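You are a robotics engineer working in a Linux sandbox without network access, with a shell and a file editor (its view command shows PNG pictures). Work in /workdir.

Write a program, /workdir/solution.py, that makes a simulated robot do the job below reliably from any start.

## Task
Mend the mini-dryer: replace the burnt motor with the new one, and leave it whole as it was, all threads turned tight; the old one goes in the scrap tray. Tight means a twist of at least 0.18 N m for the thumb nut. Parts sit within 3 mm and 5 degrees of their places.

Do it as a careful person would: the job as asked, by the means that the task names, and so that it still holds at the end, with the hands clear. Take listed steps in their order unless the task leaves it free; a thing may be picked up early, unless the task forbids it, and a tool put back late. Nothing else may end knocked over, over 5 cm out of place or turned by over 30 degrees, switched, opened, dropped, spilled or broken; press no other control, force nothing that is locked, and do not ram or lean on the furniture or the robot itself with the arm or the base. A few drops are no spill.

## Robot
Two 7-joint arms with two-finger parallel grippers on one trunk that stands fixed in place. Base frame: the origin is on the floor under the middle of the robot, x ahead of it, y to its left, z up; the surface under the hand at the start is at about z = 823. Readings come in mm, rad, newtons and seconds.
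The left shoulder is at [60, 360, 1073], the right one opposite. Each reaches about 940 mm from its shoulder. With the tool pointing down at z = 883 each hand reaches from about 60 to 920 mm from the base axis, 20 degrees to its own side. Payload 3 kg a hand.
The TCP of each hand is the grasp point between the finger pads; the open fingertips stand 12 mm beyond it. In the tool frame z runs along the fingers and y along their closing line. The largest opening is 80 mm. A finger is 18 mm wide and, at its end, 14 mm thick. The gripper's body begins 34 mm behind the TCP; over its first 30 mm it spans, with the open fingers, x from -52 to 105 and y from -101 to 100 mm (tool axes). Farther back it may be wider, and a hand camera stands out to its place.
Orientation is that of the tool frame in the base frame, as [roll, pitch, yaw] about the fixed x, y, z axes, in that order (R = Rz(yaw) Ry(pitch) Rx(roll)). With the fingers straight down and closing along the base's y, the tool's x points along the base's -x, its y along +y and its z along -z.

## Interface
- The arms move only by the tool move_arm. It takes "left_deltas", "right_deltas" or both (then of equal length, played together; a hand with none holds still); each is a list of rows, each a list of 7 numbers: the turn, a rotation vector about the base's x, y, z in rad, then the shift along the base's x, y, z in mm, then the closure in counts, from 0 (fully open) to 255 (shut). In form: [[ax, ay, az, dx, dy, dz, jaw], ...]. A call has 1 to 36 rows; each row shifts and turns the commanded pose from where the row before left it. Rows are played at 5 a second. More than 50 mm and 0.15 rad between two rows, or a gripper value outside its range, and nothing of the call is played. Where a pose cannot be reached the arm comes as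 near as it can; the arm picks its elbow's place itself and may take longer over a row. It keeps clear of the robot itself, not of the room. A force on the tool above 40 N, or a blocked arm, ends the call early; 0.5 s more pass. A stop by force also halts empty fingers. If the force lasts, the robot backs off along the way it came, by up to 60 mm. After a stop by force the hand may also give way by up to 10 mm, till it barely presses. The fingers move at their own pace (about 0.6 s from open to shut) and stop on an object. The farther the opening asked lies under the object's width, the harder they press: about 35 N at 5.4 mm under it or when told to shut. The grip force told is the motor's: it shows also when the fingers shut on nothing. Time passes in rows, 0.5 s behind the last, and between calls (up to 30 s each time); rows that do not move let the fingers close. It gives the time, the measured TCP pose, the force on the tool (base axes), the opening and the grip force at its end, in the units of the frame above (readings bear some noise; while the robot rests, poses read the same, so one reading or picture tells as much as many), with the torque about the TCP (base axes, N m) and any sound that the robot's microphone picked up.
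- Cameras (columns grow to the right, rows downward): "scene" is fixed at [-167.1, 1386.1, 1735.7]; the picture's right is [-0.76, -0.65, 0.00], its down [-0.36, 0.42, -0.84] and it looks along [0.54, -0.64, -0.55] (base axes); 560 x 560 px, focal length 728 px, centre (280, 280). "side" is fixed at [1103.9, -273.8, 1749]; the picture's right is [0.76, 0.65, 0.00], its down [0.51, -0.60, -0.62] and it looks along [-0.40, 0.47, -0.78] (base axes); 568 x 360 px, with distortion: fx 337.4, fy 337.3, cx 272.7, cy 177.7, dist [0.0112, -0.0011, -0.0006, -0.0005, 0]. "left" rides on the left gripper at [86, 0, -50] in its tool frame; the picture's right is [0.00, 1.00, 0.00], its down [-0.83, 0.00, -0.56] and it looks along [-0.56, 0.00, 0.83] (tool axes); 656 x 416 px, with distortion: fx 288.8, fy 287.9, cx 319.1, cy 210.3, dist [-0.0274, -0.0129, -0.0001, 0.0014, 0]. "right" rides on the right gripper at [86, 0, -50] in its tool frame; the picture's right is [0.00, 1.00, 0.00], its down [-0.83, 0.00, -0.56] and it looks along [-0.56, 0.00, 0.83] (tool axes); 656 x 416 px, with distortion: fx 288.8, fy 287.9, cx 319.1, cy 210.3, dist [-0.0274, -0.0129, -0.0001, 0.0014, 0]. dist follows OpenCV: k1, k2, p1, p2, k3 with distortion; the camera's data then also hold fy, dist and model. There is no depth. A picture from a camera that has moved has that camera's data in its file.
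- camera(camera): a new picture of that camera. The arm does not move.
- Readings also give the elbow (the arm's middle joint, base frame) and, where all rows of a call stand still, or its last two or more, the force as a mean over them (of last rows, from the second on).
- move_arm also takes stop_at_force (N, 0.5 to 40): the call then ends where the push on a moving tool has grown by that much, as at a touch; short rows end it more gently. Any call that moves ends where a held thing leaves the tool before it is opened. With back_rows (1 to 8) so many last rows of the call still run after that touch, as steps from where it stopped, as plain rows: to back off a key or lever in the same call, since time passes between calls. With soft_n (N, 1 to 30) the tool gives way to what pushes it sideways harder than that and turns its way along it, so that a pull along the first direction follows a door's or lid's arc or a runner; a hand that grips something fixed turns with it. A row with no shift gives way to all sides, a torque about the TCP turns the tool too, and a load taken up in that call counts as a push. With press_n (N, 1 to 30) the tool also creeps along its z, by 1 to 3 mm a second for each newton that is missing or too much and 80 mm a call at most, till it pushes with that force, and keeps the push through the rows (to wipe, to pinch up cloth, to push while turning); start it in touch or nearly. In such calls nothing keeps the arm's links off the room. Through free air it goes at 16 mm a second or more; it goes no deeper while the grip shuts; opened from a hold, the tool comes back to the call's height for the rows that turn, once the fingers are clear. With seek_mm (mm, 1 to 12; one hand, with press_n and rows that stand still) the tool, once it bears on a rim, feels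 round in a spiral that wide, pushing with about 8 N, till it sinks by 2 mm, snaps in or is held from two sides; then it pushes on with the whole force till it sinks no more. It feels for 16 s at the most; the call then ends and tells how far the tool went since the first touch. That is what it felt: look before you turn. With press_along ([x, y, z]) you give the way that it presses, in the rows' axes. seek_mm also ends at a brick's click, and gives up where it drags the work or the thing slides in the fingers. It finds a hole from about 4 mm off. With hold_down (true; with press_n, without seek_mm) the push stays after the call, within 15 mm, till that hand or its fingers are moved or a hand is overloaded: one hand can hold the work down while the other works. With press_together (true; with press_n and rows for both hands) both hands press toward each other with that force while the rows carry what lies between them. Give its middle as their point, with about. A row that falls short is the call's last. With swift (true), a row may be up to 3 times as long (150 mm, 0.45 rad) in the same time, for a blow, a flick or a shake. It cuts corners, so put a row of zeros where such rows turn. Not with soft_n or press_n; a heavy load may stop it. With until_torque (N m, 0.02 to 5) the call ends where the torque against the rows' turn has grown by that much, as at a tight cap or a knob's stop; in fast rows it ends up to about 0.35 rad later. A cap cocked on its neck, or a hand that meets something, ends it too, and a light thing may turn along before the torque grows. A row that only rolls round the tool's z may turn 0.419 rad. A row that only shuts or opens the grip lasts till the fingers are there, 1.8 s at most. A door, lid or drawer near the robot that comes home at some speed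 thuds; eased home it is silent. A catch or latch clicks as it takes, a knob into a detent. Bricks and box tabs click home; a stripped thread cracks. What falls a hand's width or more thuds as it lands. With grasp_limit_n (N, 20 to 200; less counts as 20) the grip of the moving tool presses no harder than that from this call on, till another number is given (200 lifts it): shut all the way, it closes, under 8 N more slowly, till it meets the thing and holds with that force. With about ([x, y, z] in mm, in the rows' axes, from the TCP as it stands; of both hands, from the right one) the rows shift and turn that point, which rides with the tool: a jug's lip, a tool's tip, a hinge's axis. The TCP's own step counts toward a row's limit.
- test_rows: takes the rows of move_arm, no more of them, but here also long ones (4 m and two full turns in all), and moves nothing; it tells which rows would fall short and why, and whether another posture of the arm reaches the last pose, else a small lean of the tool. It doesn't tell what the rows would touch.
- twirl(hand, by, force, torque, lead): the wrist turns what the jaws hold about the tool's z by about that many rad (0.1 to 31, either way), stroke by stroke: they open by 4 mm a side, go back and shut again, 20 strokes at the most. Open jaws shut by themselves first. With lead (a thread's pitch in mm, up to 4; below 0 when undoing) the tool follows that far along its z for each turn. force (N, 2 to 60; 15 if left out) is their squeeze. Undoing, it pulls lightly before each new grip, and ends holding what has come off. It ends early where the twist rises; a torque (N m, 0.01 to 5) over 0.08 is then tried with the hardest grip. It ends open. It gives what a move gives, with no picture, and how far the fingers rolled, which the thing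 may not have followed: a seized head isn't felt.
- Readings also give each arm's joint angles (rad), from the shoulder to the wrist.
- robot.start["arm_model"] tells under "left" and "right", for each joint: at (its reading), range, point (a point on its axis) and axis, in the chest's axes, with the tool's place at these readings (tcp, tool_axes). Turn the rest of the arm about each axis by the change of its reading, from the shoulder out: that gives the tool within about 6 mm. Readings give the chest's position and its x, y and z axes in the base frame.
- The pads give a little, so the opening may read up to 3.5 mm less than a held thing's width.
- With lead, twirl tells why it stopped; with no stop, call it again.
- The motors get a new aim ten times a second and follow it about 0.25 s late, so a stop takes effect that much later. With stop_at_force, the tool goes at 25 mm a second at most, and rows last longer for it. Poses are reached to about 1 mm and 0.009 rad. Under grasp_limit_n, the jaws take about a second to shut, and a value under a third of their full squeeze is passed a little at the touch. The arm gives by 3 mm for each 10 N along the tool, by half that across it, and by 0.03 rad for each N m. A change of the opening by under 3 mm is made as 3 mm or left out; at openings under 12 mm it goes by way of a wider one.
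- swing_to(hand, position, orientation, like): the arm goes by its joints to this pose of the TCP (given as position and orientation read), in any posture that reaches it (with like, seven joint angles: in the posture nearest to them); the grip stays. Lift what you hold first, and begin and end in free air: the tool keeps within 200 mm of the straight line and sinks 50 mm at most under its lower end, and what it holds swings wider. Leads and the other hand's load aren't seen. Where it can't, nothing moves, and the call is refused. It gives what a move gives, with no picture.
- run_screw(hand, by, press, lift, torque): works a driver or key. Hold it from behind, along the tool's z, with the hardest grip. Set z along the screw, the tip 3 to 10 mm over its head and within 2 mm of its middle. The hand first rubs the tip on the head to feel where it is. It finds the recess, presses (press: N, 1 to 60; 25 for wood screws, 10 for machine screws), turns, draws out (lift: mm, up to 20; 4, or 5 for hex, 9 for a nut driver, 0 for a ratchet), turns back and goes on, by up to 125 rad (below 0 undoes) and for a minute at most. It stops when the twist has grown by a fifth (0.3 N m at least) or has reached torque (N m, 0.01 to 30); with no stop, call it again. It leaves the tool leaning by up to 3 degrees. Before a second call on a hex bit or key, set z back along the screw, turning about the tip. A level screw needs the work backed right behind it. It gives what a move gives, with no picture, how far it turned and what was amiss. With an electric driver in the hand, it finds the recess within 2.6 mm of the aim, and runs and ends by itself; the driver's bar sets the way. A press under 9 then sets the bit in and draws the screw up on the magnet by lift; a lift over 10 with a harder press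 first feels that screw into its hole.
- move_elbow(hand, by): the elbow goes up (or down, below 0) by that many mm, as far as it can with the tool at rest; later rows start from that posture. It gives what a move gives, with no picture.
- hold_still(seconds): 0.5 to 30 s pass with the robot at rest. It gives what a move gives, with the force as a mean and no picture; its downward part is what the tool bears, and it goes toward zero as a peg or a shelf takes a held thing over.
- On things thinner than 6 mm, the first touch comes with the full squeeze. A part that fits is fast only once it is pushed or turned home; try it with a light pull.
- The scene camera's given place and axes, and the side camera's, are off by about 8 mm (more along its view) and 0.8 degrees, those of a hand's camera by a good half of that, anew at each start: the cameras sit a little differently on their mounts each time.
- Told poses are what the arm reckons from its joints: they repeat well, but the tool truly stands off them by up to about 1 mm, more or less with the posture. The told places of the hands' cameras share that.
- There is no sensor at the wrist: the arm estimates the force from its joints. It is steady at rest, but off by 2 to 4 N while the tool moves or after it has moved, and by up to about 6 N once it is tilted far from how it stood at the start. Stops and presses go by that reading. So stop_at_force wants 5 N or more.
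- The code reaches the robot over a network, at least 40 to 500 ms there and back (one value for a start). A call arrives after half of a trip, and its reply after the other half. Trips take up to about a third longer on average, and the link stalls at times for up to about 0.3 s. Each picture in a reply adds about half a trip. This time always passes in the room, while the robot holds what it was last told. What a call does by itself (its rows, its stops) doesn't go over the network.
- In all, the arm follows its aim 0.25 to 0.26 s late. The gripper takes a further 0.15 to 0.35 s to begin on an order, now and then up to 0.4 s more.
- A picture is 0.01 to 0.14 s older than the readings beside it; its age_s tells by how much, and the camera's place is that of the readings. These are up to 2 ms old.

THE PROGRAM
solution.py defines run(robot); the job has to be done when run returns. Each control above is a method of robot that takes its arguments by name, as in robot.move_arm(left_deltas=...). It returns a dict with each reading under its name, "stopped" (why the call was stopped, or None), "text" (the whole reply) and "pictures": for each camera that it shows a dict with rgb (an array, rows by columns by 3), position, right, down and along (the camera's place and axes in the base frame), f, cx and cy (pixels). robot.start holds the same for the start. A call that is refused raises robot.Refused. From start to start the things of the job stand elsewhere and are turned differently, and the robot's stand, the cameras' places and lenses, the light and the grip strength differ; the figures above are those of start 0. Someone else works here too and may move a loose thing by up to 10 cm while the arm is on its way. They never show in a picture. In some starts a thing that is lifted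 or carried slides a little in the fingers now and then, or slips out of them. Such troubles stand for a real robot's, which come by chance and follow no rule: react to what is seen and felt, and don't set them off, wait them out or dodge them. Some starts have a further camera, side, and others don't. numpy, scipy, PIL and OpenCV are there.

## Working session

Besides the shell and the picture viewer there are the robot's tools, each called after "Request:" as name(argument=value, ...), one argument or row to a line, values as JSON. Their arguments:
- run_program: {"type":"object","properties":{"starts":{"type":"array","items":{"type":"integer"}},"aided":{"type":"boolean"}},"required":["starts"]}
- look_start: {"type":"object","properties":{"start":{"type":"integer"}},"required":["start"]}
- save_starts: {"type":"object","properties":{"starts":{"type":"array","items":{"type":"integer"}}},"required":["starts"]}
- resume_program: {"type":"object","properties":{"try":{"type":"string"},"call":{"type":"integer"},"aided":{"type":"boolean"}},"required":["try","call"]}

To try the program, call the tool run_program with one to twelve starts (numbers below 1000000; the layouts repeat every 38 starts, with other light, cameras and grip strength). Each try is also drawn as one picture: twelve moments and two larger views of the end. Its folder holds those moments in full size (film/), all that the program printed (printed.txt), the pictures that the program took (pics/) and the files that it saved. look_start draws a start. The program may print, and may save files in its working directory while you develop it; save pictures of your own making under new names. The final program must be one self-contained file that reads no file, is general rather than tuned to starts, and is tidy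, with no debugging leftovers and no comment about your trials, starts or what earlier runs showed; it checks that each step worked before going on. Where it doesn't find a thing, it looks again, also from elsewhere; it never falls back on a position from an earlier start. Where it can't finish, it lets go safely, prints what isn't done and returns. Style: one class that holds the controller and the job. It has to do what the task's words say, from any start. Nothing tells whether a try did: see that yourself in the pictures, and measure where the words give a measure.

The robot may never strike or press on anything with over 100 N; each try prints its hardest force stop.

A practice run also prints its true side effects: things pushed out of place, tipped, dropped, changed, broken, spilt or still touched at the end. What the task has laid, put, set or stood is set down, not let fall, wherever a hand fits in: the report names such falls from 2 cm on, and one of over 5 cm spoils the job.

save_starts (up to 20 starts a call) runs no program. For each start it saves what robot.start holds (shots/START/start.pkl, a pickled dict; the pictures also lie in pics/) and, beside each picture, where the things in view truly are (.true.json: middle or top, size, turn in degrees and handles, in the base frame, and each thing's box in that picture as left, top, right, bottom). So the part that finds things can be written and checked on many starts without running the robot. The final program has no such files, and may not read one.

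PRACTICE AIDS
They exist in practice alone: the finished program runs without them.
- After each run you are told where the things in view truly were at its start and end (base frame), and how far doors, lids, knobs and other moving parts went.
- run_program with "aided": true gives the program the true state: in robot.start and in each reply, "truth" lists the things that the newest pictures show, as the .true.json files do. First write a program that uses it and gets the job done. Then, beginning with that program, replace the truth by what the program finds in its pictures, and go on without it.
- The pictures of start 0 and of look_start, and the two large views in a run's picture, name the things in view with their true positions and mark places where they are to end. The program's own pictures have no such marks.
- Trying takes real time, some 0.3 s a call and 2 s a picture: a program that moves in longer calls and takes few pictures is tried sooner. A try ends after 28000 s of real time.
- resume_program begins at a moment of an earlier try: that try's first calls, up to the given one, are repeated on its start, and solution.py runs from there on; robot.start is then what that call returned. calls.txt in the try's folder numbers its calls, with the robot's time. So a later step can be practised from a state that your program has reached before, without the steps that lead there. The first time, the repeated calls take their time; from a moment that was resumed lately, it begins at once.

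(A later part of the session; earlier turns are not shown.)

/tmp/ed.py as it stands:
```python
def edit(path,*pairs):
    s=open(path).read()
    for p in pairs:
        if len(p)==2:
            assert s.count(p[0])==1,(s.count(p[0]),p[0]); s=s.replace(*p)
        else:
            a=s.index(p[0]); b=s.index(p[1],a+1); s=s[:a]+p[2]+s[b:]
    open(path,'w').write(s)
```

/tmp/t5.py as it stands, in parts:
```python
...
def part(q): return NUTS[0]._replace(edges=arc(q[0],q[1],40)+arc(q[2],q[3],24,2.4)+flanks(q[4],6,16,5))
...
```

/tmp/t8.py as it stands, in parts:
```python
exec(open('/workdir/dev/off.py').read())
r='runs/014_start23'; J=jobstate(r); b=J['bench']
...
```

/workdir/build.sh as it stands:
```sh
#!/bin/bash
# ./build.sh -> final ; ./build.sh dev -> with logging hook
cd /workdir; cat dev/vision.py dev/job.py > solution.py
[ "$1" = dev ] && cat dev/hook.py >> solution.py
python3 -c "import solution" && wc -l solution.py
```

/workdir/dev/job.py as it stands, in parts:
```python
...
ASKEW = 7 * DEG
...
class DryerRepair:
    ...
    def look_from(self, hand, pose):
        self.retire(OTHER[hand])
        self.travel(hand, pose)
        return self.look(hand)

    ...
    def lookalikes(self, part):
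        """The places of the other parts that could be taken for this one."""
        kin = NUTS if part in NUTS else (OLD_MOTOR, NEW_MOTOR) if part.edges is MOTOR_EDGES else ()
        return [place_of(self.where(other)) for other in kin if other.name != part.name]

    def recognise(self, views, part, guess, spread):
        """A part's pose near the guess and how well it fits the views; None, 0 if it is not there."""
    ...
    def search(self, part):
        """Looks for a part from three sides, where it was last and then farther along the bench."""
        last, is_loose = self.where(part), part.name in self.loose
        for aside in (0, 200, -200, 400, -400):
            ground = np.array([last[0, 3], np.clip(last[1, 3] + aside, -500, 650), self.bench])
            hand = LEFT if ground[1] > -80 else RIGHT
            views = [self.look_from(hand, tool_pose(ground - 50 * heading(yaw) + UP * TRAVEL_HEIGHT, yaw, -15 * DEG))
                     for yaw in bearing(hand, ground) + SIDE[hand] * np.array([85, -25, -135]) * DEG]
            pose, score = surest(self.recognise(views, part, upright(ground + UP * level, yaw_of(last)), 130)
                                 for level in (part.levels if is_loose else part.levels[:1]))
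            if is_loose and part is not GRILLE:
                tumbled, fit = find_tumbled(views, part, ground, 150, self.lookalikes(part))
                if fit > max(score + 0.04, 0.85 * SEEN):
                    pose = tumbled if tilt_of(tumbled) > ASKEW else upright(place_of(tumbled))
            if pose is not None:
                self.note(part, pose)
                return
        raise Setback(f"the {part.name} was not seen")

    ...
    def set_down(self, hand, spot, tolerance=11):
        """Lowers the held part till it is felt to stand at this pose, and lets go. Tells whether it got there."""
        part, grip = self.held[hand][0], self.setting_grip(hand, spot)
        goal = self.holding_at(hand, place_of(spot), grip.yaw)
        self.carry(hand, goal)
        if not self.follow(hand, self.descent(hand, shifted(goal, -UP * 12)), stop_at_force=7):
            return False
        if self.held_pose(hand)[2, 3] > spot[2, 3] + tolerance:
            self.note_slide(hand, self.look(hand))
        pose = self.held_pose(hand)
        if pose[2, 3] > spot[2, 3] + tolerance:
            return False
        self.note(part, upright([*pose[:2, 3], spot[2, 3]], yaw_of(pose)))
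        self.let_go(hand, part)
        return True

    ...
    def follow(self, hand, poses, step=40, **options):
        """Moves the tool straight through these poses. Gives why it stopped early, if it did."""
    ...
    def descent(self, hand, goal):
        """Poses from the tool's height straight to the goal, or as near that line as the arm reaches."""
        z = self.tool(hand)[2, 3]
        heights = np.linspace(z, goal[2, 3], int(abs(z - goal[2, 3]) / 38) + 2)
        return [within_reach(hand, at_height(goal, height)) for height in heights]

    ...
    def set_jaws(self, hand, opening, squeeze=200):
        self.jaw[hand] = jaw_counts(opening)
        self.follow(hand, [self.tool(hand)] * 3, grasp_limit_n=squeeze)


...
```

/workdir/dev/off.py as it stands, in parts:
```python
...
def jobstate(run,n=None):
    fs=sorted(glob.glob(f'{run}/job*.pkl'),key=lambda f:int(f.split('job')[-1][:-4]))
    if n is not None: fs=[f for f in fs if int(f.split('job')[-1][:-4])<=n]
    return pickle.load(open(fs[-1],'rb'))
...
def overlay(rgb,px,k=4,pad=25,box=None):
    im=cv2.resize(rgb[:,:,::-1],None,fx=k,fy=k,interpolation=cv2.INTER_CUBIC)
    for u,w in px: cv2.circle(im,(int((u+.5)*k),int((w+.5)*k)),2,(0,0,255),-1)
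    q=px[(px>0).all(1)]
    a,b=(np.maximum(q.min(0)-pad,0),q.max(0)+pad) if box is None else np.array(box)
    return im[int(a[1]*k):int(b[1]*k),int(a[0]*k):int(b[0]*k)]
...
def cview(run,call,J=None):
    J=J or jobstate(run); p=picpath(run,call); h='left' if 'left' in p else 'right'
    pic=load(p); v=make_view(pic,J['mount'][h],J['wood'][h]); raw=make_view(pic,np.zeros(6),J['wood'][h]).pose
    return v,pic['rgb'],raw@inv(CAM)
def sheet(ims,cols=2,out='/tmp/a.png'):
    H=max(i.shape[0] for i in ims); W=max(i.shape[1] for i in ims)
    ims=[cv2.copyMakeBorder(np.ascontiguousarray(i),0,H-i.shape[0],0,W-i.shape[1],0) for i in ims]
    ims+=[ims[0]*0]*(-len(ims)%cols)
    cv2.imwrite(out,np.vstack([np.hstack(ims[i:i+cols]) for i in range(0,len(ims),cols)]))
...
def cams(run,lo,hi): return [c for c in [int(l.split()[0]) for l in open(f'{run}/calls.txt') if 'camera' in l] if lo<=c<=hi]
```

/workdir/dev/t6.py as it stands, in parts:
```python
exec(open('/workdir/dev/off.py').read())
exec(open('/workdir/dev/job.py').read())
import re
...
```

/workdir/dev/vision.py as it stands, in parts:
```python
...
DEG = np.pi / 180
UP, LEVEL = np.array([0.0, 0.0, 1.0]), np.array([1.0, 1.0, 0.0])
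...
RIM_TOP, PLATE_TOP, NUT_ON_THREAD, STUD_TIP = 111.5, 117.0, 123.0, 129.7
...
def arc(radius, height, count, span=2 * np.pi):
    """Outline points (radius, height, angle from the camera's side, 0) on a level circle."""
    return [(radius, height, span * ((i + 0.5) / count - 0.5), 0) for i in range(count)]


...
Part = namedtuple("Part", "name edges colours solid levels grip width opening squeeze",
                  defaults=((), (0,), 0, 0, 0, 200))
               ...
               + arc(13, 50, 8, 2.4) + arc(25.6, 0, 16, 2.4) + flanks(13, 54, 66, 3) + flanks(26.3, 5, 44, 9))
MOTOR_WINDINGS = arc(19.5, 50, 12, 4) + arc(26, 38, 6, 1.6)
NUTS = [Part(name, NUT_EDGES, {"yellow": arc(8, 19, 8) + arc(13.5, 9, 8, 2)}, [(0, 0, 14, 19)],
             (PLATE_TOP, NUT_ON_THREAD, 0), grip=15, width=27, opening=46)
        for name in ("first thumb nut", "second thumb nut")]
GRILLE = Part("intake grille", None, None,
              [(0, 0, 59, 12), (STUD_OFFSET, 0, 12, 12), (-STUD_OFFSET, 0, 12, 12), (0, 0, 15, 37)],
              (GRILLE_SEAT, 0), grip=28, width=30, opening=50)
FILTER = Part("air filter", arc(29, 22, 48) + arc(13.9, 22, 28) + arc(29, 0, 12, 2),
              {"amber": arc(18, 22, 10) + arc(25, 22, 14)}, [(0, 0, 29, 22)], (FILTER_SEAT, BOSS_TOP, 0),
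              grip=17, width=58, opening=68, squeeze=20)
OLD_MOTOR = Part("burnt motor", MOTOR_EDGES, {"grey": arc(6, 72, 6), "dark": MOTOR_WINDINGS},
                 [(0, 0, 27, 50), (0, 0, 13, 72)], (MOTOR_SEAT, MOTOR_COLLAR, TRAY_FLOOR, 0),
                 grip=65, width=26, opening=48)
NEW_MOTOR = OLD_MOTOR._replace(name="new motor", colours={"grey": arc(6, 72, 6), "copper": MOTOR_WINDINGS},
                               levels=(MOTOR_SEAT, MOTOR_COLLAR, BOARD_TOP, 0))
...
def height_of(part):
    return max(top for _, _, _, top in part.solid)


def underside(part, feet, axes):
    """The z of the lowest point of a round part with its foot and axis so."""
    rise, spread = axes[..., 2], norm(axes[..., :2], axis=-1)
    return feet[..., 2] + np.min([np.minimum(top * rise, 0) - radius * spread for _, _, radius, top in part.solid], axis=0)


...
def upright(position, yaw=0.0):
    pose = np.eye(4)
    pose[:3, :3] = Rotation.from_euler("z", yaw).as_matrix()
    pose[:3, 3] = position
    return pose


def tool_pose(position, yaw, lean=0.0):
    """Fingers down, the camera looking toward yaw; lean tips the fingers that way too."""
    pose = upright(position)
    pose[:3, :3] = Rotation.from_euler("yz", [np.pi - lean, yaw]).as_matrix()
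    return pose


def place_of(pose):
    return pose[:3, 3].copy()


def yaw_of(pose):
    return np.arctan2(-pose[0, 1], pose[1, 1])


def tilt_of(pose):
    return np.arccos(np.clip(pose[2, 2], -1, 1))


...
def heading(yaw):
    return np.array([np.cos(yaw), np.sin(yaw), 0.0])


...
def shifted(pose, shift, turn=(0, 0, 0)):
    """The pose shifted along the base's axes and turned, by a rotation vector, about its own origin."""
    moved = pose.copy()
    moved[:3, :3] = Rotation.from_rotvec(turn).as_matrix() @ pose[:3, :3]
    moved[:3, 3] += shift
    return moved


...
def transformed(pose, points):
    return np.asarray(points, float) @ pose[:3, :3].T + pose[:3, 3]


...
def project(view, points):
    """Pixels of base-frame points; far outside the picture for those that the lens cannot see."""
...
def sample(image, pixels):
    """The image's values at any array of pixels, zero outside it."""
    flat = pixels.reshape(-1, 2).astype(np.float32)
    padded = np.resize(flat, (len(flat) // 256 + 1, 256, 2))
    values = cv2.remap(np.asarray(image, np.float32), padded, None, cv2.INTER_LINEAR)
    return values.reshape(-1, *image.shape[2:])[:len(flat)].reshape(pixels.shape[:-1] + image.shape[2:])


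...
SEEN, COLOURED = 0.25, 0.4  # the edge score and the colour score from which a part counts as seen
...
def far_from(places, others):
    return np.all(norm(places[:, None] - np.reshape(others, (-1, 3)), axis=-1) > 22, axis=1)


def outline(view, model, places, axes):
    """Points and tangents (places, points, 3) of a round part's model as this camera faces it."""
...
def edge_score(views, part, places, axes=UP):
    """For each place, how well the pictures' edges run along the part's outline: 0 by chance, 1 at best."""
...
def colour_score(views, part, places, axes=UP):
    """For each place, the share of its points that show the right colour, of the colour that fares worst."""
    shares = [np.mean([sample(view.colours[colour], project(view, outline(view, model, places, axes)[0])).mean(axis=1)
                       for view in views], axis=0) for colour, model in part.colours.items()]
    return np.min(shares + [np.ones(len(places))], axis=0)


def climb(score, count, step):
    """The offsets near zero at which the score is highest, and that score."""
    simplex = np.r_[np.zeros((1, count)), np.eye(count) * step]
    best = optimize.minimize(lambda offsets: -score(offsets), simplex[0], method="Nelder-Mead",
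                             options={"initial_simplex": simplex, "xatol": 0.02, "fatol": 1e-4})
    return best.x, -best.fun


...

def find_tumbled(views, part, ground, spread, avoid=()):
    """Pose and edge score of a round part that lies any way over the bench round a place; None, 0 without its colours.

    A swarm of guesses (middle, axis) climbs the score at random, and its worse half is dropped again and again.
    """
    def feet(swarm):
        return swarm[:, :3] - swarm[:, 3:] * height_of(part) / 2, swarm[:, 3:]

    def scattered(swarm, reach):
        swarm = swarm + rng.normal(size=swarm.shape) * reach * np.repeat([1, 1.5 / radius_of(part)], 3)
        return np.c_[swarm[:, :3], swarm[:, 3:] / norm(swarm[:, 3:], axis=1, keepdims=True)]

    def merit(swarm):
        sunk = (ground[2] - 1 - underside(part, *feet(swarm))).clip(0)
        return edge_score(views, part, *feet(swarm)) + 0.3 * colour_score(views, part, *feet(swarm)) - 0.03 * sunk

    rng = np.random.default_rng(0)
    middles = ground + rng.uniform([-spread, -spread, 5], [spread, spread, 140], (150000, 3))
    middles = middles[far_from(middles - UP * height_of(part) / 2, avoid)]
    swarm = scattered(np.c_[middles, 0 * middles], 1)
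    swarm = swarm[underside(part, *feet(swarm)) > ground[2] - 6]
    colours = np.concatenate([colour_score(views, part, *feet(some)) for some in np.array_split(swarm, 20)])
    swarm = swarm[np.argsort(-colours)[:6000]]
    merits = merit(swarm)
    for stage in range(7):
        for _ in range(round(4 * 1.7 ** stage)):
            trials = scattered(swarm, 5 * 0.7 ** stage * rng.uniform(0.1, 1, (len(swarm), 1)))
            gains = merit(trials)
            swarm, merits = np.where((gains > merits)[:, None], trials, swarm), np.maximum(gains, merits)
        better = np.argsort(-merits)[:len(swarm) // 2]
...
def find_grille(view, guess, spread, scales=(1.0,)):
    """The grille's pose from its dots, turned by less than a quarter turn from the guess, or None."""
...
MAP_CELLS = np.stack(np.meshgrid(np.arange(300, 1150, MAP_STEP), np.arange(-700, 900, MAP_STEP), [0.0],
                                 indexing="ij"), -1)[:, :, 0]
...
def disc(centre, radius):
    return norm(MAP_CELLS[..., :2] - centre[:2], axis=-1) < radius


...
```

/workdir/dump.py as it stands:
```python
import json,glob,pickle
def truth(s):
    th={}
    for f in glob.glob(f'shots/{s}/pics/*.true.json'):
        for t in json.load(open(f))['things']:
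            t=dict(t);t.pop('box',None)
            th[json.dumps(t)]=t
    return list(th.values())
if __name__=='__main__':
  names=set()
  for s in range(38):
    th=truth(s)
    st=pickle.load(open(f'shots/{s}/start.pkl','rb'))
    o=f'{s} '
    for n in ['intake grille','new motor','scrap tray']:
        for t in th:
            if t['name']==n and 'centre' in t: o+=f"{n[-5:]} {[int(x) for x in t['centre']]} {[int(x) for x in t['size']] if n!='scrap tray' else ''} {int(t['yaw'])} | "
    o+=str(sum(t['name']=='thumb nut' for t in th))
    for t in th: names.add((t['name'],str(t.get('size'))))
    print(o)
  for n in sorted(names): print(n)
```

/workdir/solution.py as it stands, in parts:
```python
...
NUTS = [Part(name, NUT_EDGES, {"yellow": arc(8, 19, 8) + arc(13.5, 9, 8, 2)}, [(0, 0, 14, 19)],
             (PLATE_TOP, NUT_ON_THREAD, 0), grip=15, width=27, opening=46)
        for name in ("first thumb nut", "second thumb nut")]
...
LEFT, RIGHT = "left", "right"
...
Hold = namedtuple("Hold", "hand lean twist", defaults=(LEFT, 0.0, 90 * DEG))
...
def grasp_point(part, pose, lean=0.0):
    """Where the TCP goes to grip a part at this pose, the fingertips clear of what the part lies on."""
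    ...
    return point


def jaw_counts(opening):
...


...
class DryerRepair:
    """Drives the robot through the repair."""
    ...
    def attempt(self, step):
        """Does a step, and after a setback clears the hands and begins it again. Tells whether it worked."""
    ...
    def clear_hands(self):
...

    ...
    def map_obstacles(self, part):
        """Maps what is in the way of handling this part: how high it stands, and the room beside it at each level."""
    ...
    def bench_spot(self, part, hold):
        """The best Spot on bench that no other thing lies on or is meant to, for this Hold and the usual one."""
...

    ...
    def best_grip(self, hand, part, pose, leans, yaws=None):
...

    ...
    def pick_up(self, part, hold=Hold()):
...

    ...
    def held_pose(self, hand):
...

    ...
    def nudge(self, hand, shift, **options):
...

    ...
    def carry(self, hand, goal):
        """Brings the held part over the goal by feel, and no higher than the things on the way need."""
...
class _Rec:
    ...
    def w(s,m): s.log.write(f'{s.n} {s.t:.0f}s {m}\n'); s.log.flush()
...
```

View /tmp/a.png

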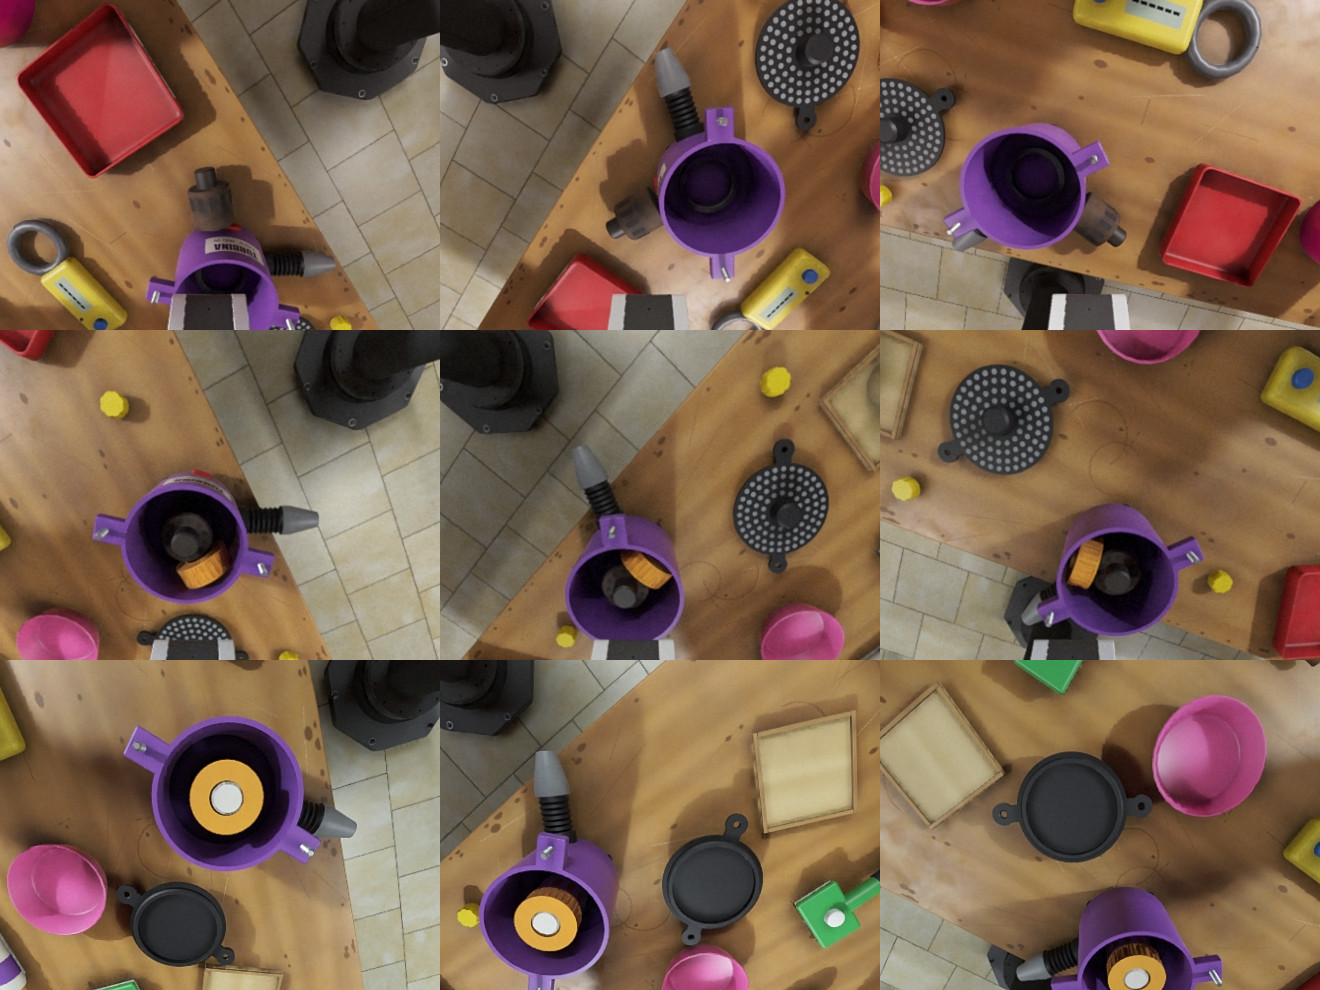

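```bash
cd /workdir && cat >> dev/off.py <<'E'
import types as _ty
def _reg():
    m=_ty.ModuleType('solution'); m.__dict__.update(globals()); sys.modules['solution']=m
_reg()
E
cat > /tmp/t12.py <<'E'
exec(open('/workdir/dev/off.py').read())
r='runs/017_start38'; J=jobstate(r,234)
C=[cview(r,c,J) for c in cams(r,235,245)]; V=[c[0] for c in C]
mid=np.array([668.5,18.5,850.]); P=OLD_MOTOR
def pose(q): 
    ax=heading(q[2]/30); return (mid+[q[0],q[1],0]-36*ax)[None],ax[None]
a=max(np.arange(0,2*np.pi,.02),key=lambda a:edge_score(V,P,*pose([0,0,a*30]))[0])
q,s=climb(lambda q:edge_score(V,P,*pose(q+[0,0,a*30]))[0],3,1); q=q+[0,0,a*30]
print(q,s,[edge_score([v],P,*pose(q)) for v in V],colour_score(V,P,*pose(q)))
for col,model in P.colours.items(): print(col,[sample(v.colours[col],project(v,outline(v,model,*pose(q))[0])).mean() for v in V])
ims=[]
for v,rgb,_ in C:
    px=project(v,outline(v,P.edges,*pose(q))[0][0]); ims.append(overlay(rgb,px))
for col in('grey','dark'):
  for v,rgb,_ in C:
    px=project(v,outline(v,P.edges,*pose(q))[0][0]); ims.append(overlay(np.repeat(v.colours[col][...,None],3,2).astype(np.uint8)*255,px))
sheet(ims,3)
E
python3 /tmp/t12.py; cat /tmp/t8.py
```

```text
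[ -0.71  -1.34 129.94] 0.27810943790698067 [array([0.36]), array([0.23]), array([0.25])] [0.38]
grey [np.float32(0.0), np.float32(0.5), np.float32(0.6458333)]
dark [np.float32(0.9312608), np.float32(0.8559028), np.float32(0.81727433)]
exec(open('/workdir/dev/off.py').read())
r='runs/014_start23'; J=jobstate(r); b=J['bench']
V=[cview(r,c,J) for c in(312,315)]; vs=[v[0] for v in V]; ims=[]
for part,g in((NEW_MOTOR,[700,480,b]),(NUTS[0],[750,430,b]),(FILTER,[700,400,b]),(OLD_MOTOR,[700,400,b])):
    t=time.time(); p,s=find_tumbled(vs,part,np.array(g),150)
    if p is None: print(part.name,None); continue
    print(part.name,transformed(p,UP*height_of(part)/2),tilt_of(p)/DEG,p[:3,2],s,colour_score(vs,part,p[None,:3,3],p[:3,2]),time.time()-t)
    for v,rgb,_ in V: ims.append(cv2.resize(overlay(rgb,model_px(v,part,p),pad=10),(300,300)))
sheet(ims,4)
```

View /tmp/a.png

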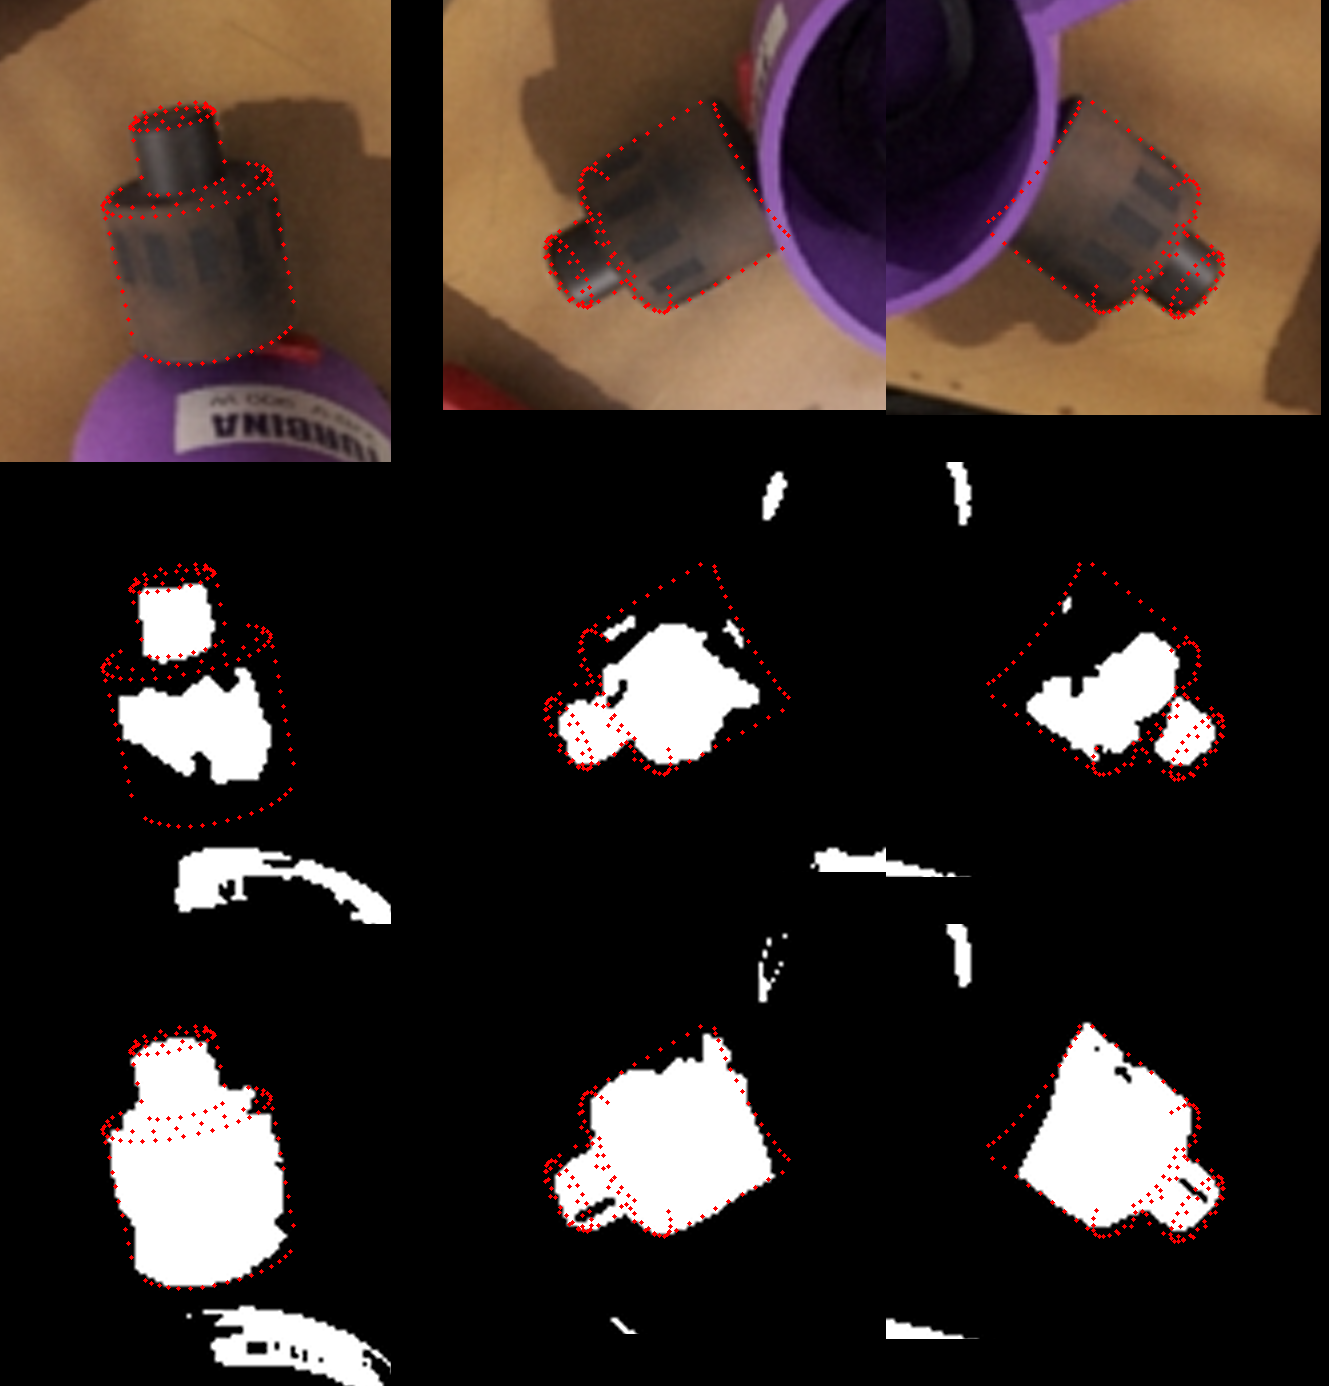

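```bash
cd /workdir && for s in 73 61 50; do echo "--- $s"; awk '/## DROP burnt/,/== put_on/' runs/017_start$s/log.txt | grep -v '  \. \|find_round' | head -22 | cut -c1-170; done
```

```text
--- 73
218 778s ## DROP burnt motor after 149 mm, foot h 46
220 781s held_pose(right) -> <709.0 -148.8 857.6 y47.0 t0.1>
220 781s !! set_down: the burnt motor slipped out of the fingers
222 786s == scrap_motor() real 800
225 790s   T [(' motor', [736, -155, 851], 32, 0), ('p tray', [727, -159, 826], -108, 0)]
225 790s find_tray(811.35) -> <730.6 -158.2 815.3 y71.6 t0.0>
225 790s == search(burnt motor) real 803
234 804s find_tumbled(burnt motor,[709.04, -148.81, 811.35],150,([726.15, 449.22, 819.35])) -> (<735.8 -154.7 813.7 y-0.0 t0.5>,0.51)
234 804s note(burnt motor,<736.3 -155.3 815.3 y47.0 t0.0>) -> None
234 804s == put_on(new motor) real 822
--- 61
280 949s ## DROP burnt motor after 135 mm, foot h 46
282 953s held_pose(right) -> <751.2 -77.3 872.5 y79.8 t0.3>
282 953s !! set_down: the burnt motor slipped out of the fingers
284 959s == scrap_motor() real 945
287 963s   T [(' motor', [751, -76, 866], 152, 0)]
287 963s find_tray(826.52) -> <778.5 -114.1 830.5 y76.0 t0.0>
287 963s == search(burnt motor) real 948
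298 984s find_tumbled(burnt motor,[751.25, -77.31, 826.52],150,([669.98, 459.05, 834.52])) -> (<750.9 -76.5 828.8 y-0.0 t0.4>,0.50)
298 984s note(burnt motor,<751.0 -76.7 830.5 y79.8 t0.0>) -> None
298 984s == put_on(new motor) real 975
--- 50
307 982s ## DROP burnt motor after 108 mm, foot h 126
310 998s held_pose(left) -> <748.7 -4.6 838.7 y165.0 t0.1>
312 999s   T [(' motor', [747, -4, 862], -58, 0)]
312 999s find_held(burnt motor,<748.7 -4.6 903.2 y165.0 t0.0>,<-0.0 0.0 64.5 y0.0 t0.1>) -> (<-0.5 0.0 77.4 y-0.0 t0.3>,0.46)
312 999s held_pose(left) -> <748.2 -4.5 825.8 y165.0 t0.3>
312 999s note(burnt motor,<748.2 -4.5 825.0 y165.0 t0.0>) -> None
314 1002s set_down(left,<748.0 -4.0 825.0 y-0.0 t0.0>) -> True
314 1002s scrapping() -> (26.00,(right,0.00,1.57),<812.0 -140.0 829.0 y-0.0 t0.0>)
321 1020s note(burnt motor,<746.6 -4.6 825.0 y165.0 t0.0>) -> None
321 1020s find(right,burnt motor,(0.00)) -> (<746.6 -4.6 825.0 y165.0 t0.0>,Grip(26,right,210,0))
325 1028s setting_grip(right,<812.0 -140.0 829.0 y-0.0 t0.0>) -> Grip(26,right,195,0)
327 1039s held_pose(right) -> <812.4 -140.2 828.8 y-164.9 t0.3>
327 1039s held_pose(right) -> <812.4 -140.2 828.8 y-164.9 t0.3>
327 1039s note(burnt motor,<812.4 -140.2 829.0 y-164.9 t0.0>) -> None
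329 1042s set_down(right,<812.0 -140.0 829.0 y-0.0 t0.0>) -> True
333 1051s   T [(' motor', [813, -140, 866], -73, 0)]
333 1051s find_tray(824.99) -> <818.6 -132.7 829.0 y83.2 t0.0>
333 1051s == put_on(new motor) real 1025
```

```bash
cd /workdir && cat > /tmp/e.py <<'E'
exec(open('/workdir/dev/ed.py').read())
edit('dev/vision.py',
('''MOTOR_WINDINGS = arc(19.5, 50, 12, 4) + arc(26, 38, 6, 1.6)
''','''MOTOR_BOSS, MOTOR_WINDINGS = arc(6, 67, 6), arc(19.5, 48, 12, 4) + arc(26, 38, 6, 1.6)
'''),
('{"grey": arc(6, 72, 6), "dark"','{"grey": MOTOR_BOSS, "dark"'),
('{"grey": arc(6, 72, 6), "copper"','{"grey": MOTOR_BOSS, "copper"'),
('''GRILLE = Part("intake grille", None, None,
''','''GRILLE = Part("intake grille", arc(59, 12, 64), {"grey": arc(20, 12, 6) + arc(38, 12, 10) + arc(54, 12, 14)},
'''),
('''    middles = ground + rng.uniform([-spread, -spread, 5], [spread, spread, 140], (150000, 3))
    middles = middles[far_from(middles - UP * height_of(part) / 2, avoid)]
    swarm = scattered(np.c_[middles, 0 * middles], 1)
    swarm = swarm[underside(part, *feet(swarm)) > ground[2] - 6]
''','''    swarm = scattered(rng.choice(np.c_[ground, 0 * ground], 150000), 2)
    swarm[:, 2] += bench + STUD_TIP * rng.uniform(-1, 1, len(swarm)).clip(0) - underside(part, *feet(swarm))
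    swarm = swarm[far_from(feet(swarm)[0], avoid)]
'''),
('''    rng = np.random.default_rng(0)
''','''    rng, bench = np.random.default_rng(0), ground[0, 2]
'''),
('(ground[2] - 1 - underside','(bench - 1 - underside'),
('''def find_tumbled(views, part, ground, spread, avoid=()):
    """Pose and edge score of a round part that lies any way over the bench round a place; None, 0 without its colours.
''','''def find_tumbled(views, part, ground, avoid=()):
    """Pose and edge score of a round part that lies any way over these places of the bench; None, 0 without its colours.
'''))
edit('dev/job.py',
('''            views = [self.look_from(hand, tool_pose(ground - 50''','''            self.set_jaws(hand, 80)
            views = [self.look_from(hand, tool_pose(ground - 50'''),
('''            if is_loose and part is not GRILLE:
                tumbled, fit = find_tumbled(views, part, ground, 150, self.lookalikes(part))
                if fit > max(score + 0.04, 0.85 * SEEN):
                    pose = tumbled if tilt_of(tumbled) > ASKEW else upright(place_of(tumbled))
''','''            if is_loose:
                area = MAP_CELLS[disc(ground, 180) & (self.depth > -20)] + UP * self.bench
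                tumbled, fit = find_tumbled(views, part, area, self.lookalikes(part))
                if fit > max(score + 0.04, 0.85 * SEEN):
                    pose = tumbled if tilt_of(tumbled) > ASKEW else upright(place_of(tumbled))
                    if part is GRILLE:
                        pose, _ = self.recognise(views, part, pose @ upright(np.zeros(3), yaw_of(last)), 15)
'''),
('''        if not self.follow(hand, self.descent(hand, shifted(goal, -UP * 12)), stop_at_force=7):
            return False
''','''        if not (self.follow(hand, self.descent(hand, shifted(goal, UP * 9)), stop_at_force=7)
                or self.follow(hand, [shifted(goal, -UP * 12)], step=2, stop_at_force=7)):
            return False
'''))
E
python3 /tmp/e.py
cat > /tmp/t13.py <<'E'
exec(open('/workdir/dev/off.py').read())
ims=[]
for r,lo,hi,part,g in(('017_start38',235,245,OLD_MOTOR,[680,35]),('017_start38',235,245,GRILLE,[690,200]),('017_start48',247,256,FILTER,[674,58]),('017_start48',247,256,GRILLE,[720,130]),('017_start48',247,256,OLD_MOTOR,[674,58]),('017_start60',442,451,GRILLE,[756,162]),('017_start51',284,292,GRILLE,[729,133]),('014_start23',312,315,NEW_MOTOR,[700,480])):
    r='runs/'+r; J=jobstate(r,lo); b=J['bench']; V=[cview(r,c,J) for c in cams(r,lo,hi)]; vs=[v[0] for v in V]
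    area=MAP_CELLS[disc(np.array(g),180)&(J.get('depth',1)>-20)]+UP*b
    t=time.time(); p,s=find_tumbled(vs,part,area)
    if p is None: print(part.name,None); continue
    print(part.name,transformed(p,UP*height_of(part)/2)-UP*b,round(tilt_of(p)/DEG),round(s,2),colour_score(vs,part,p[None,:3,3],p[:3,2]),round(time.time()-t))
    if part is GRILLE: print([None if q is None else place_of(q)-UP*b for q in [find_grille(v,p,15) for v in vs]])
E
python3 /tmp/t13.py
```

```text
burnt motor [667.81  17.55  26.43] 92 0.28 [0.99] 10
intake grille [707.1  290.63  19.16] 2 0.43 [0.92] 7
[array([707.45, 291.01,   1.61]), array([707.6 , 291.79,  -0.09]), array([707.41, 292.64,   0.01])]
air filter [677.15  55.06  74.18] 97 0.38 [0.41] 8
intake grille [779.24 194.85  17.62] 0 0.46 [1.] 7
[array([778.47, 193.81,   0.44]), array([778.76, 194.97,  -0.08]), array([779.64, 195.04,  -0.54])]
burnt motor [761.84 211.34  30.82] 89 0.18 [0.93] 10
intake grille [815.49 211.88  20.99] 178 0.65 [1.] 8
[None, None, None]
intake grille [729.36 137.08  18.27] 1 0.49 [1.] 8
[array([730.07, 136.73,   0.94]), array([729.79, 136.65,  -0.59]), array([729.48, 137.32,   0.19])]
new motor [735.91 580.23  26.72] 89 0.29 [0.75] 8
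```

```bash
cd /workdir && cat > dev/tumble.py <<'E'

# ---- dev: tips parts over on purpose, to exercise the recovery
def _drop(self,part,what):
    self.robot.w(f'## DROP {part.name} {what}'); print('## drop',part.name,what)
    self.robot.move_arm(left_deltas=[[0]*6+[jaw_counts(min(80,part.width+16))]]*3)
    self.loose[part.name]=self.held_pose(LEFT); self.lost.add(part.name); del self.held[LEFT]
    self.jaw[LEFT]=jaw_counts(min(80,part.width+16)); self.nudge(LEFT,UP*60); self.clear_hands()
def _tip(self,part,lean,height):
    self.pick_up(part); self.map_obstacles(part)
    spot=self.bench_spot(part,Hold(LEFT,lean*DEG)).pose
    g=self.best_grip(LEFT,part,spot,[lean*DEG])
    goal=tool_pose(grasp_point(part,spot,g.lean)+UP*height,g.yaw,g.lean)
    self.carry(LEFT,goal); self.follow(LEFT,[goal],stop_at_force=8); _drop(self,part,f'tip {lean} {height}')
def _off(self,part,lo,hi):
    self.pick_up(part); d=self.rng.uniform(lo,hi)
    self.nudge(LEFT,UP*8); self.nudge(LEFT,d*heading(self.rng.uniform(0,7)),stop_at_force=10); _drop(self,part,f'off {d:.0f}')
def _run(self):
    def att(step,n=3):
        for c in range(n):
            try:
                if c: self.clear_hands()
                step(); return True
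            except (Setback,self.robot.Refused) as e: print('Setback:',e)
        print('FAILED'); self.attempt(self.give_up); self.attempt(self.clear_hands); return False
    for s in(self.find_dryer,self.survey,self.bring_dryer_near): att(s)
    self.rng=np.random.default_rng(int(self.bench*1e4))
    rec=lambda p: att(partial(self.take_off,p))
    att(partial(_tip,self,NEW_MOTOR,-48,12)) and rec(NEW_MOTOR)
    self.spots={}; att(self.lay_out)
    ok=True
    for n in NUTS:
        att(partial(_off,self,n,3,25)) and rec(n) and att(partial(_tip,self,n,-48,50)) and rec(n)
    if att(partial(_off,self,GRILLE,4,50)) and rec(GRILLE):
        rec(FILTER) and att(partial(_tip,self,FILTER,-56,60)) and rec(FILTER)
    self.attempt(self.clear_hands)
DryerRepair.run=_run
E
./build.sh dev; cat dev/tumble.py >> solution.py
```

```text
1467 solution.py
```

Request:
run_program(
  starts=[39,41,43,51],
  aided=true,
)

```text
start 39: the program ran to its end; ended at 1245 s after 397 calls; force stops 0; side effects: none; picture: runs/018_start39/film.png
truly, at the start (base frame, mm): dryer housing middle [735.0, 199.0, 882.0], turned -80.0 degrees; new motor middle [751.0, 428.0, 861.0], turned -153.0 degrees; intake grille middle [742.0, 167.0, 941.0], turned -80.0 degrees; thumb nut middle [729.0, 240.0, 944.0], turned -80.0 degrees; thumb nut middle [756.0, 94.0, 944.0], turned -80.0 degrees; scrap tray top [760.0, -139.0, 821.0], turned -55.0 degrees; magenta tub middle [785.0, -348.0, 895.0], turned -89.0 degrees; scrap tray middle [760.0, -139.0, 832.0], turned -55.0 degrees; dog toothbrush middle [660.0, -456.0, 899.0], turned -103.0 degrees; spare part board middle [773.0, 432.0, 823.0], turned -107.0 degrees; clear jar middle [670.0, -460.0, 903.0], turned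 -99.0 degrees
truly, at the end (base frame, mm): dryer housing middle [734.0, 198.0, 882.0], turned -79.0 degrees; new motor middle [691.0, -43.0, 853.0], turned -38.0 degrees; air filter middle [742.0, 167.0, 913.0], turned -79.0 degrees; intake grille middle [734.0, 160.0, 957.0], turned -80.0 degrees; thumb nut middle [660.0, 341.0, 827.0], turned 158.0 degrees; thumb nut middle [1027.0, 119.0, 831.0], turned -82.0 degrees; burnt motor middle [742.0, 167.0, 888.0], turned -79.0 degrees; scrap tray top [760.0, -139.0, 821.0], turned -55.0 degrees; dog toothbrush middle [660.0, -456.0, 899.0], turned -103.0 degrees; clear jar middle [670.0, -460.0, 903.0], turned -99.0 degrees; red spatula middle [678.0, -568.0, 871.0], turned -99.0 degrees; pink tub middle [675.0, -567.0, 869.0], turned -99.0 degrees; magenta tub middle [785.0, -348.0, 895.0], turned -89.0 degrees; spare part board middle [773.0, 432.0, 823.0], turned -107.0 degrees; dryer leaflet middle [757.0, 842.0, 950.0], turned -95.0 degrees
truly, parts that move: chip reader button slides from 0 (shut) to 4 (open) mm: -0 at the start, -0 to -0 on the way, -0 at the end; slicker release button slides from 0 (shut) to 4 (open) mm: -0 at the start, -0 to -0 on the way, -0 at the end; ribbon drawer slides from 0 (shut) to 328 (open) mm: 0 at the start, 0 to 0 on the way, 0 at the end; nail grinder switch turns from 0 (shut) to 50 (open) degrees: -0 at the start, -0 to -0 on the way, -0 at the end; comb drawer slides from 0 (shut) to 328 (open) mm: 0 at the start, 0 to 0 on the way, 0 at the end
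## drop new motor tip -48 12
## drop first thumb nut off 7
Setback: the left arm did not get where it was sent (stopped in row 36 (left hand): the arm was blocked; the commanded pose is now the measured one)
Setback: the left arm did not get where it was sent (stopped in row 2 (left hand): the arm was blocked (hand on something outside); the commanded pose is now the measured one)
Setback: the left arm did not get where it was sent (stopped in row 2 (left hand): the arm was blocked; the commanded pose is now the measured one)
FAILED
## drop second thumb nut off 19
Setback: the second thumb nut could not be stood up
Setback: the second thumb nut could not be stood up
Setback: the second thumb nut could not be stood up
Setback: the second thumb nut could not be stood up
FAILED
## drop intake grille off 9
Setback: the place for the intake grille is not free
Setback: the place for the intake grille is not free
Setback: the place for the intake grille is not free
FAILED
calls 397 robot 1245s real 1047s

start 41: the program ran to its end; ended at 1461 s after 612 calls; force stops 0; side effects: dryer nut0 on the floor; picture: runs/018_start41/film.png
truly, at the start (base frame, mm): dryer housing middle [681.0, 231.0, 892.0], turned -89.0 degrees; new motor middle [717.0, 455.0, 871.0], turned -75.0 degrees; intake grille middle [683.0, 198.0, 951.0], turned -89.0 degrees; thumb nut middle [683.0, 272.0, 954.0], turned -89.0 degrees; thumb nut middle [684.0, 124.0, 954.0], turned -89.0 degrees; scrap tray top [696.0, -141.0, 831.0], turned -59.0 degrees; scrap tray middle [696.0, -141.0, 842.0], turned -59.0 degrees; magenta tub middle [681.0, -354.0, 905.0], turned -94.0 degrees; chip reader middle [871.0, -43.0, 840.0], turned -94.0 degrees; chip reader button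 middle [876.0, 38.0, 857.0], slid to -0.0 (shut 0.0, open 4.0)
truly, at the end (base frame, mm): dryer housing middle [680.0, 229.0, 892.0], turned -84.0 degrees; new motor middle [697.0, 18.0, 863.0], turned 63.0 degrees; intake grille middle [686.0, 196.0, 951.0], turned -84.0 degrees; thumb nut middle [470.0, -251.0, 17.0], turned -87.0 degrees; thumb nut middle [693.0, 123.0, 954.0], turned -84.0 degrees; scrap tray top [696.0, -141.0, 831.0], turned -59.0 degrees; dog toothbrush middle [548.0, -452.0, 909.0], turned -107.0 degrees; clear jar middle [558.0, -457.0, 913.0], turned -104.0 degrees; red spatula middle [558.0, -565.0, 881.0], turned -103.0 degrees; magenta tub middle [681.0, -354.0, 905.0], turned -94.0 degrees; pink tub middle [555.0, -564.0, 879.0], turned -104.0 degrees; spare part board middle [717.0, 455.0, 833.0], turned -75.0 degrees; dryer leaflet middle [716.0, 777.0, 960.0], turned -97.0 degrees; spare lead plug middle [810.0, -500.0, 840.0], turned -33.0 degrees; old receipt middle [841.0, -645.0, 828.0], its own corners [[767.0, -658.0, 827.0], [833.0, -719.0, 827.0], [915.0, -632.0, 827.0], [850.0, -570.0, 827.0]], 100% lying open; slicker release button middle [909.0, 400.0, 860.0], slid to -0.0 (shut 0.0, open 4.0)
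truly, parts that move: chip reader button slides from 0 (shut) to 4 (open) mm: -0 at the start, -0 to -0 on the way, -0 at the end; slicker release button slides from 0 (shut) to 4 (open) mm: -0 at the start, -0 to -0 on the way, -0 at the end; nail grinder switch turns from 0 (shut) to 50 (open) degrees: -0 at the start, -0 to -0 on the way, -0 at the end; comb drawer slides from 0 (shut) to 328 (open) mm: 0 at the start, 0 to 0 on the way, 0 at the end
## drop new motor tip -48 12
Setback: the left arm did not get where it was sent (stopped in row 16 (left hand): the force on the tool changed by as much as was asked; the commanded pose now lies on the row's line, as far along as the tool got)
Setback: the left arm did not get where it was sent (stopped in row 3 (left hand): the force on the tool changed by as much as was asked; the commanded pose now lies on the row's line, as far along as the tool got)
Setback: the left arm did not get where it was sent (stopped in row 2 (left hand): the force on the tool changed by as much as was asked; the commanded pose now lies on the row's line, as far along as the tool got)
FAILED
## drop first thumb nut off 21
Setback: the first thumb nut was not seen from close by
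Setback: the first thumb nut was not seen from close by
Setback: the first thumb nut was not seen from close by
FAILED
Setback: the second thumb nut was not seen
Setback: the second thumb nut was not seen
Setback: the second thumb nut was not seen
FAILED
Setback: the intake grille did not come free
Setback: the intake grille did not come free
Setback: the intake grille did not come free
FAILED
calls 612 robot 1461s real 1142s

start 43: the program ran to its end; ended at 1510 s after 610 calls; force stops 0; side effects: none; picture: runs/018_start43/film.png
truly, at the start (base frame, mm): dryer housing middle [712.0, 257.0, 888.0], turned -55.0 degrees; new motor middle [672.0, 519.0, 867.0], turned -106.0 degrees; intake grille middle [733.0, 231.0, 946.0], turned -55.0 degrees; thumb nut middle [690.0, 292.0, 949.0], turned -55.0 degrees; thumb nut middle [776.0, 171.0, 949.0], turned -55.0 degrees; scrap tray top [712.0, -35.0, 827.0], turned -112.0 degrees; scrap tray middle [712.0, -35.0, 838.0], turned -112.0 degrees; spare part board middle [672.0, 519.0, 829.0], turned -106.0 degrees; magenta tub middle [729.0, -310.0, 900.0], turned -91.0 degrees
truly, at the end (base frame, mm): dryer housing middle [712.0, 255.0, 888.0], turned -52.0 degrees; new motor middle [816.0, 407.0, 849.0], turned -20.0 degrees; intake grille middle [734.0, 231.0, 946.0], turned -52.0 degrees; thumb nut middle [649.0, 413.0, 832.0], turned 92.0 degrees; thumb nut middle [779.0, 172.0, 949.0], turned -52.0 degrees; scrap tray top [712.0, -35.0, 827.0], turned -112.0 degrees; dog toothbrush middle [602.0, -416.0, 905.0], turned -104.0 degrees; clear jar middle [612.0, -420.0, 909.0], turned -101.0 degrees; red spatula middle [617.0, -528.0, 876.0], turned -100.0 degrees;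 pink tub middle [615.0, -528.0, 875.0], turned -101.0 degrees; spare part board middle [672.0, 519.0, 829.0], turned -106.0 degrees; magenta tub middle [729.0, -310.0, 900.0], turned -91.0 degrees; spare lead plug middle [866.0, -449.0, 835.0], turned -30.0 degrees; slicker release button middle [915.0, 455.0, 855.0], slid to -0.0 (shut 0.0, open 4.0); slicker brush middle [916.0, 515.0, 839.0], turned -91.0 degrees
truly, parts that move: chip reader button slides from 0 (shut) to 4 (open) mm: -0 at the start, -0 to -0 on the way, -0 at the end; slicker release button slides from 0 (shut) to 4 (open) mm: -0 at the start, -0 to -0 on the way, -0 at the end; nail grinder switch turns from 0 (shut) to 50 (open) degrees: -0 at the start, -0 to -0 on the way, -0 at the end; ribbon drawer slides from 0 (shut) to 328 (open) mm: 0 at the start, 0 to 0 on the way, 0 at the end; comb drawer slides from 0 (shut) to 328 (open) mm: 0 at the start, 0 to 0 on the way, 0 at the end
## drop new motor tip -48 12
Setback: the hand met something on its way to the new motor
Setback: the hand met something on its way to the new motor
Setback: the hand met something on its way to the new motor
FAILED
## drop first thumb nut off 12
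Setback: the hand cannot get at the first thumb nut
Setback: the first thumb nut was not seen from close by
Setback: the first thumb nut was not seen from close by
FAILED
Setback: the second thumb nut was not seen
Setback: the second thumb nut was not seen
Setback: the second thumb nut was not seen
FAILED
Setback: the intake grille did not come free
Setback: the intake grille did not come free
Setback: the intake grille did not come free
FAILED
calls 610 robot 1510s real 1139s

start 51: the program ran to its end; ended at 2099 s after 643 calls; force stops 0; side effects: dryer lid on the floor; picture: runs/018_start51/film.png
truly, at the start (base frame, mm): dryer housing middle [705.0, 329.0, 878.0], turned -102.0 degrees; new motor middle [657.0, 527.0, 857.0], turned 13.0 degrees; intake grille middle [701.0, 297.0, 936.0], turned -102.0 degrees; thumb nut middle [716.0, 369.0, 939.0], turned -102.0 degrees; thumb nut middle [685.0, 224.0, 939.0], turned -102.0 degrees; scrap tray top [716.0, -71.0, 817.0], turned -82.0 degrees; scrap tray middle [716.0, -71.0, 828.0], turned -82.0 degrees; spare part board middle [641.0, 544.0, 819.0], turned -87.0 degrees; magenta tub middle [727.0, -295.0, 891.0], turned -90.0 degrees; dog toothbrush middle [601.0, -401.0, 895.0], turned -103.0 degrees
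truly, at the end (base frame, mm): dryer housing middle [705.0, 328.0, 878.0], turned -102.0 degrees; new motor middle [667.0, 156.0, 849.0], turned 20.0 degrees; air filter middle [700.0, 295.0, 909.0], turned -102.0 degrees; intake grille middle [116.0, 427.0, 11.0], turned 134.0 degrees; thumb nut middle [661.0, 50.0, 823.0], turned -172.0 degrees; thumb nut middle [915.0, 203.0, 826.0], turned -92.0 degrees; burnt motor middle [700.0, 296.0, 884.0], turned -102.0 degrees; scrap tray top [716.0, -71.0, 817.0], turned -82.0 degrees; dog toothbrush middle [601.0, -401.0, 895.0], turned -103.0 degrees; red spatula middle [617.0, -513.0, 867.0], turned -100.0 degrees; clear jar middle [611.0, -405.0, 899.0], turned -100.0 degrees; pink tub middle [615.0, -513.0, 865.0], turned -100.0 degrees; spare part board middle [641.0, 544.0, 819.0], turned -87.0 degrees; magenta tub middle [727.0, -295.0, 891.0], turned -90.0 degrees; spare lead plug middle [865.0, -433.0, 825.0], turned -30.0 degrees; dryer leaflet middle [675.0, 848.0, 946.0], turned -89.0 degrees
truly, parts that move: chip reader button slides from 0 (shut) to 4 (open) mm: -0 at the start, -0 to -0 on the way, -0 at the end; slicker release button slides from 0 (shut) to 4 (open) mm: -0 at the start, -0 to -0 on the way, -0 at the end; nail grinder switch turns from 0 (shut) to 50 (open) degrees: -0 at the start, -0 to -0 on the way, -0 at the end; comb drawer slides from 0 (shut) to 328 (open) mm: 0 at the start, 0 to 0 on the way, 0 at the end; ribbon drawer slides from 0 (shut) to 328 (open) mm: 0 at the start, 0 to 0 on the way, 0 at the end
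## drop new motor tip -48 12
## drop first thumb nut off 15
## drop first thumb nut tip -48 50
## drop second thumb nut off 18
Setback: the second thumb nut was not seen
Setback: the second thumb nut was not seen
Setback: the second thumb nut was not seen
FAILED
## drop intake grille off 45
Setback: the intake grille was not seen
Setback: the intake grille was not seen
Setback: the intake grille was not seen
FAILED
calls 643 robot 2099s real 1767s
```

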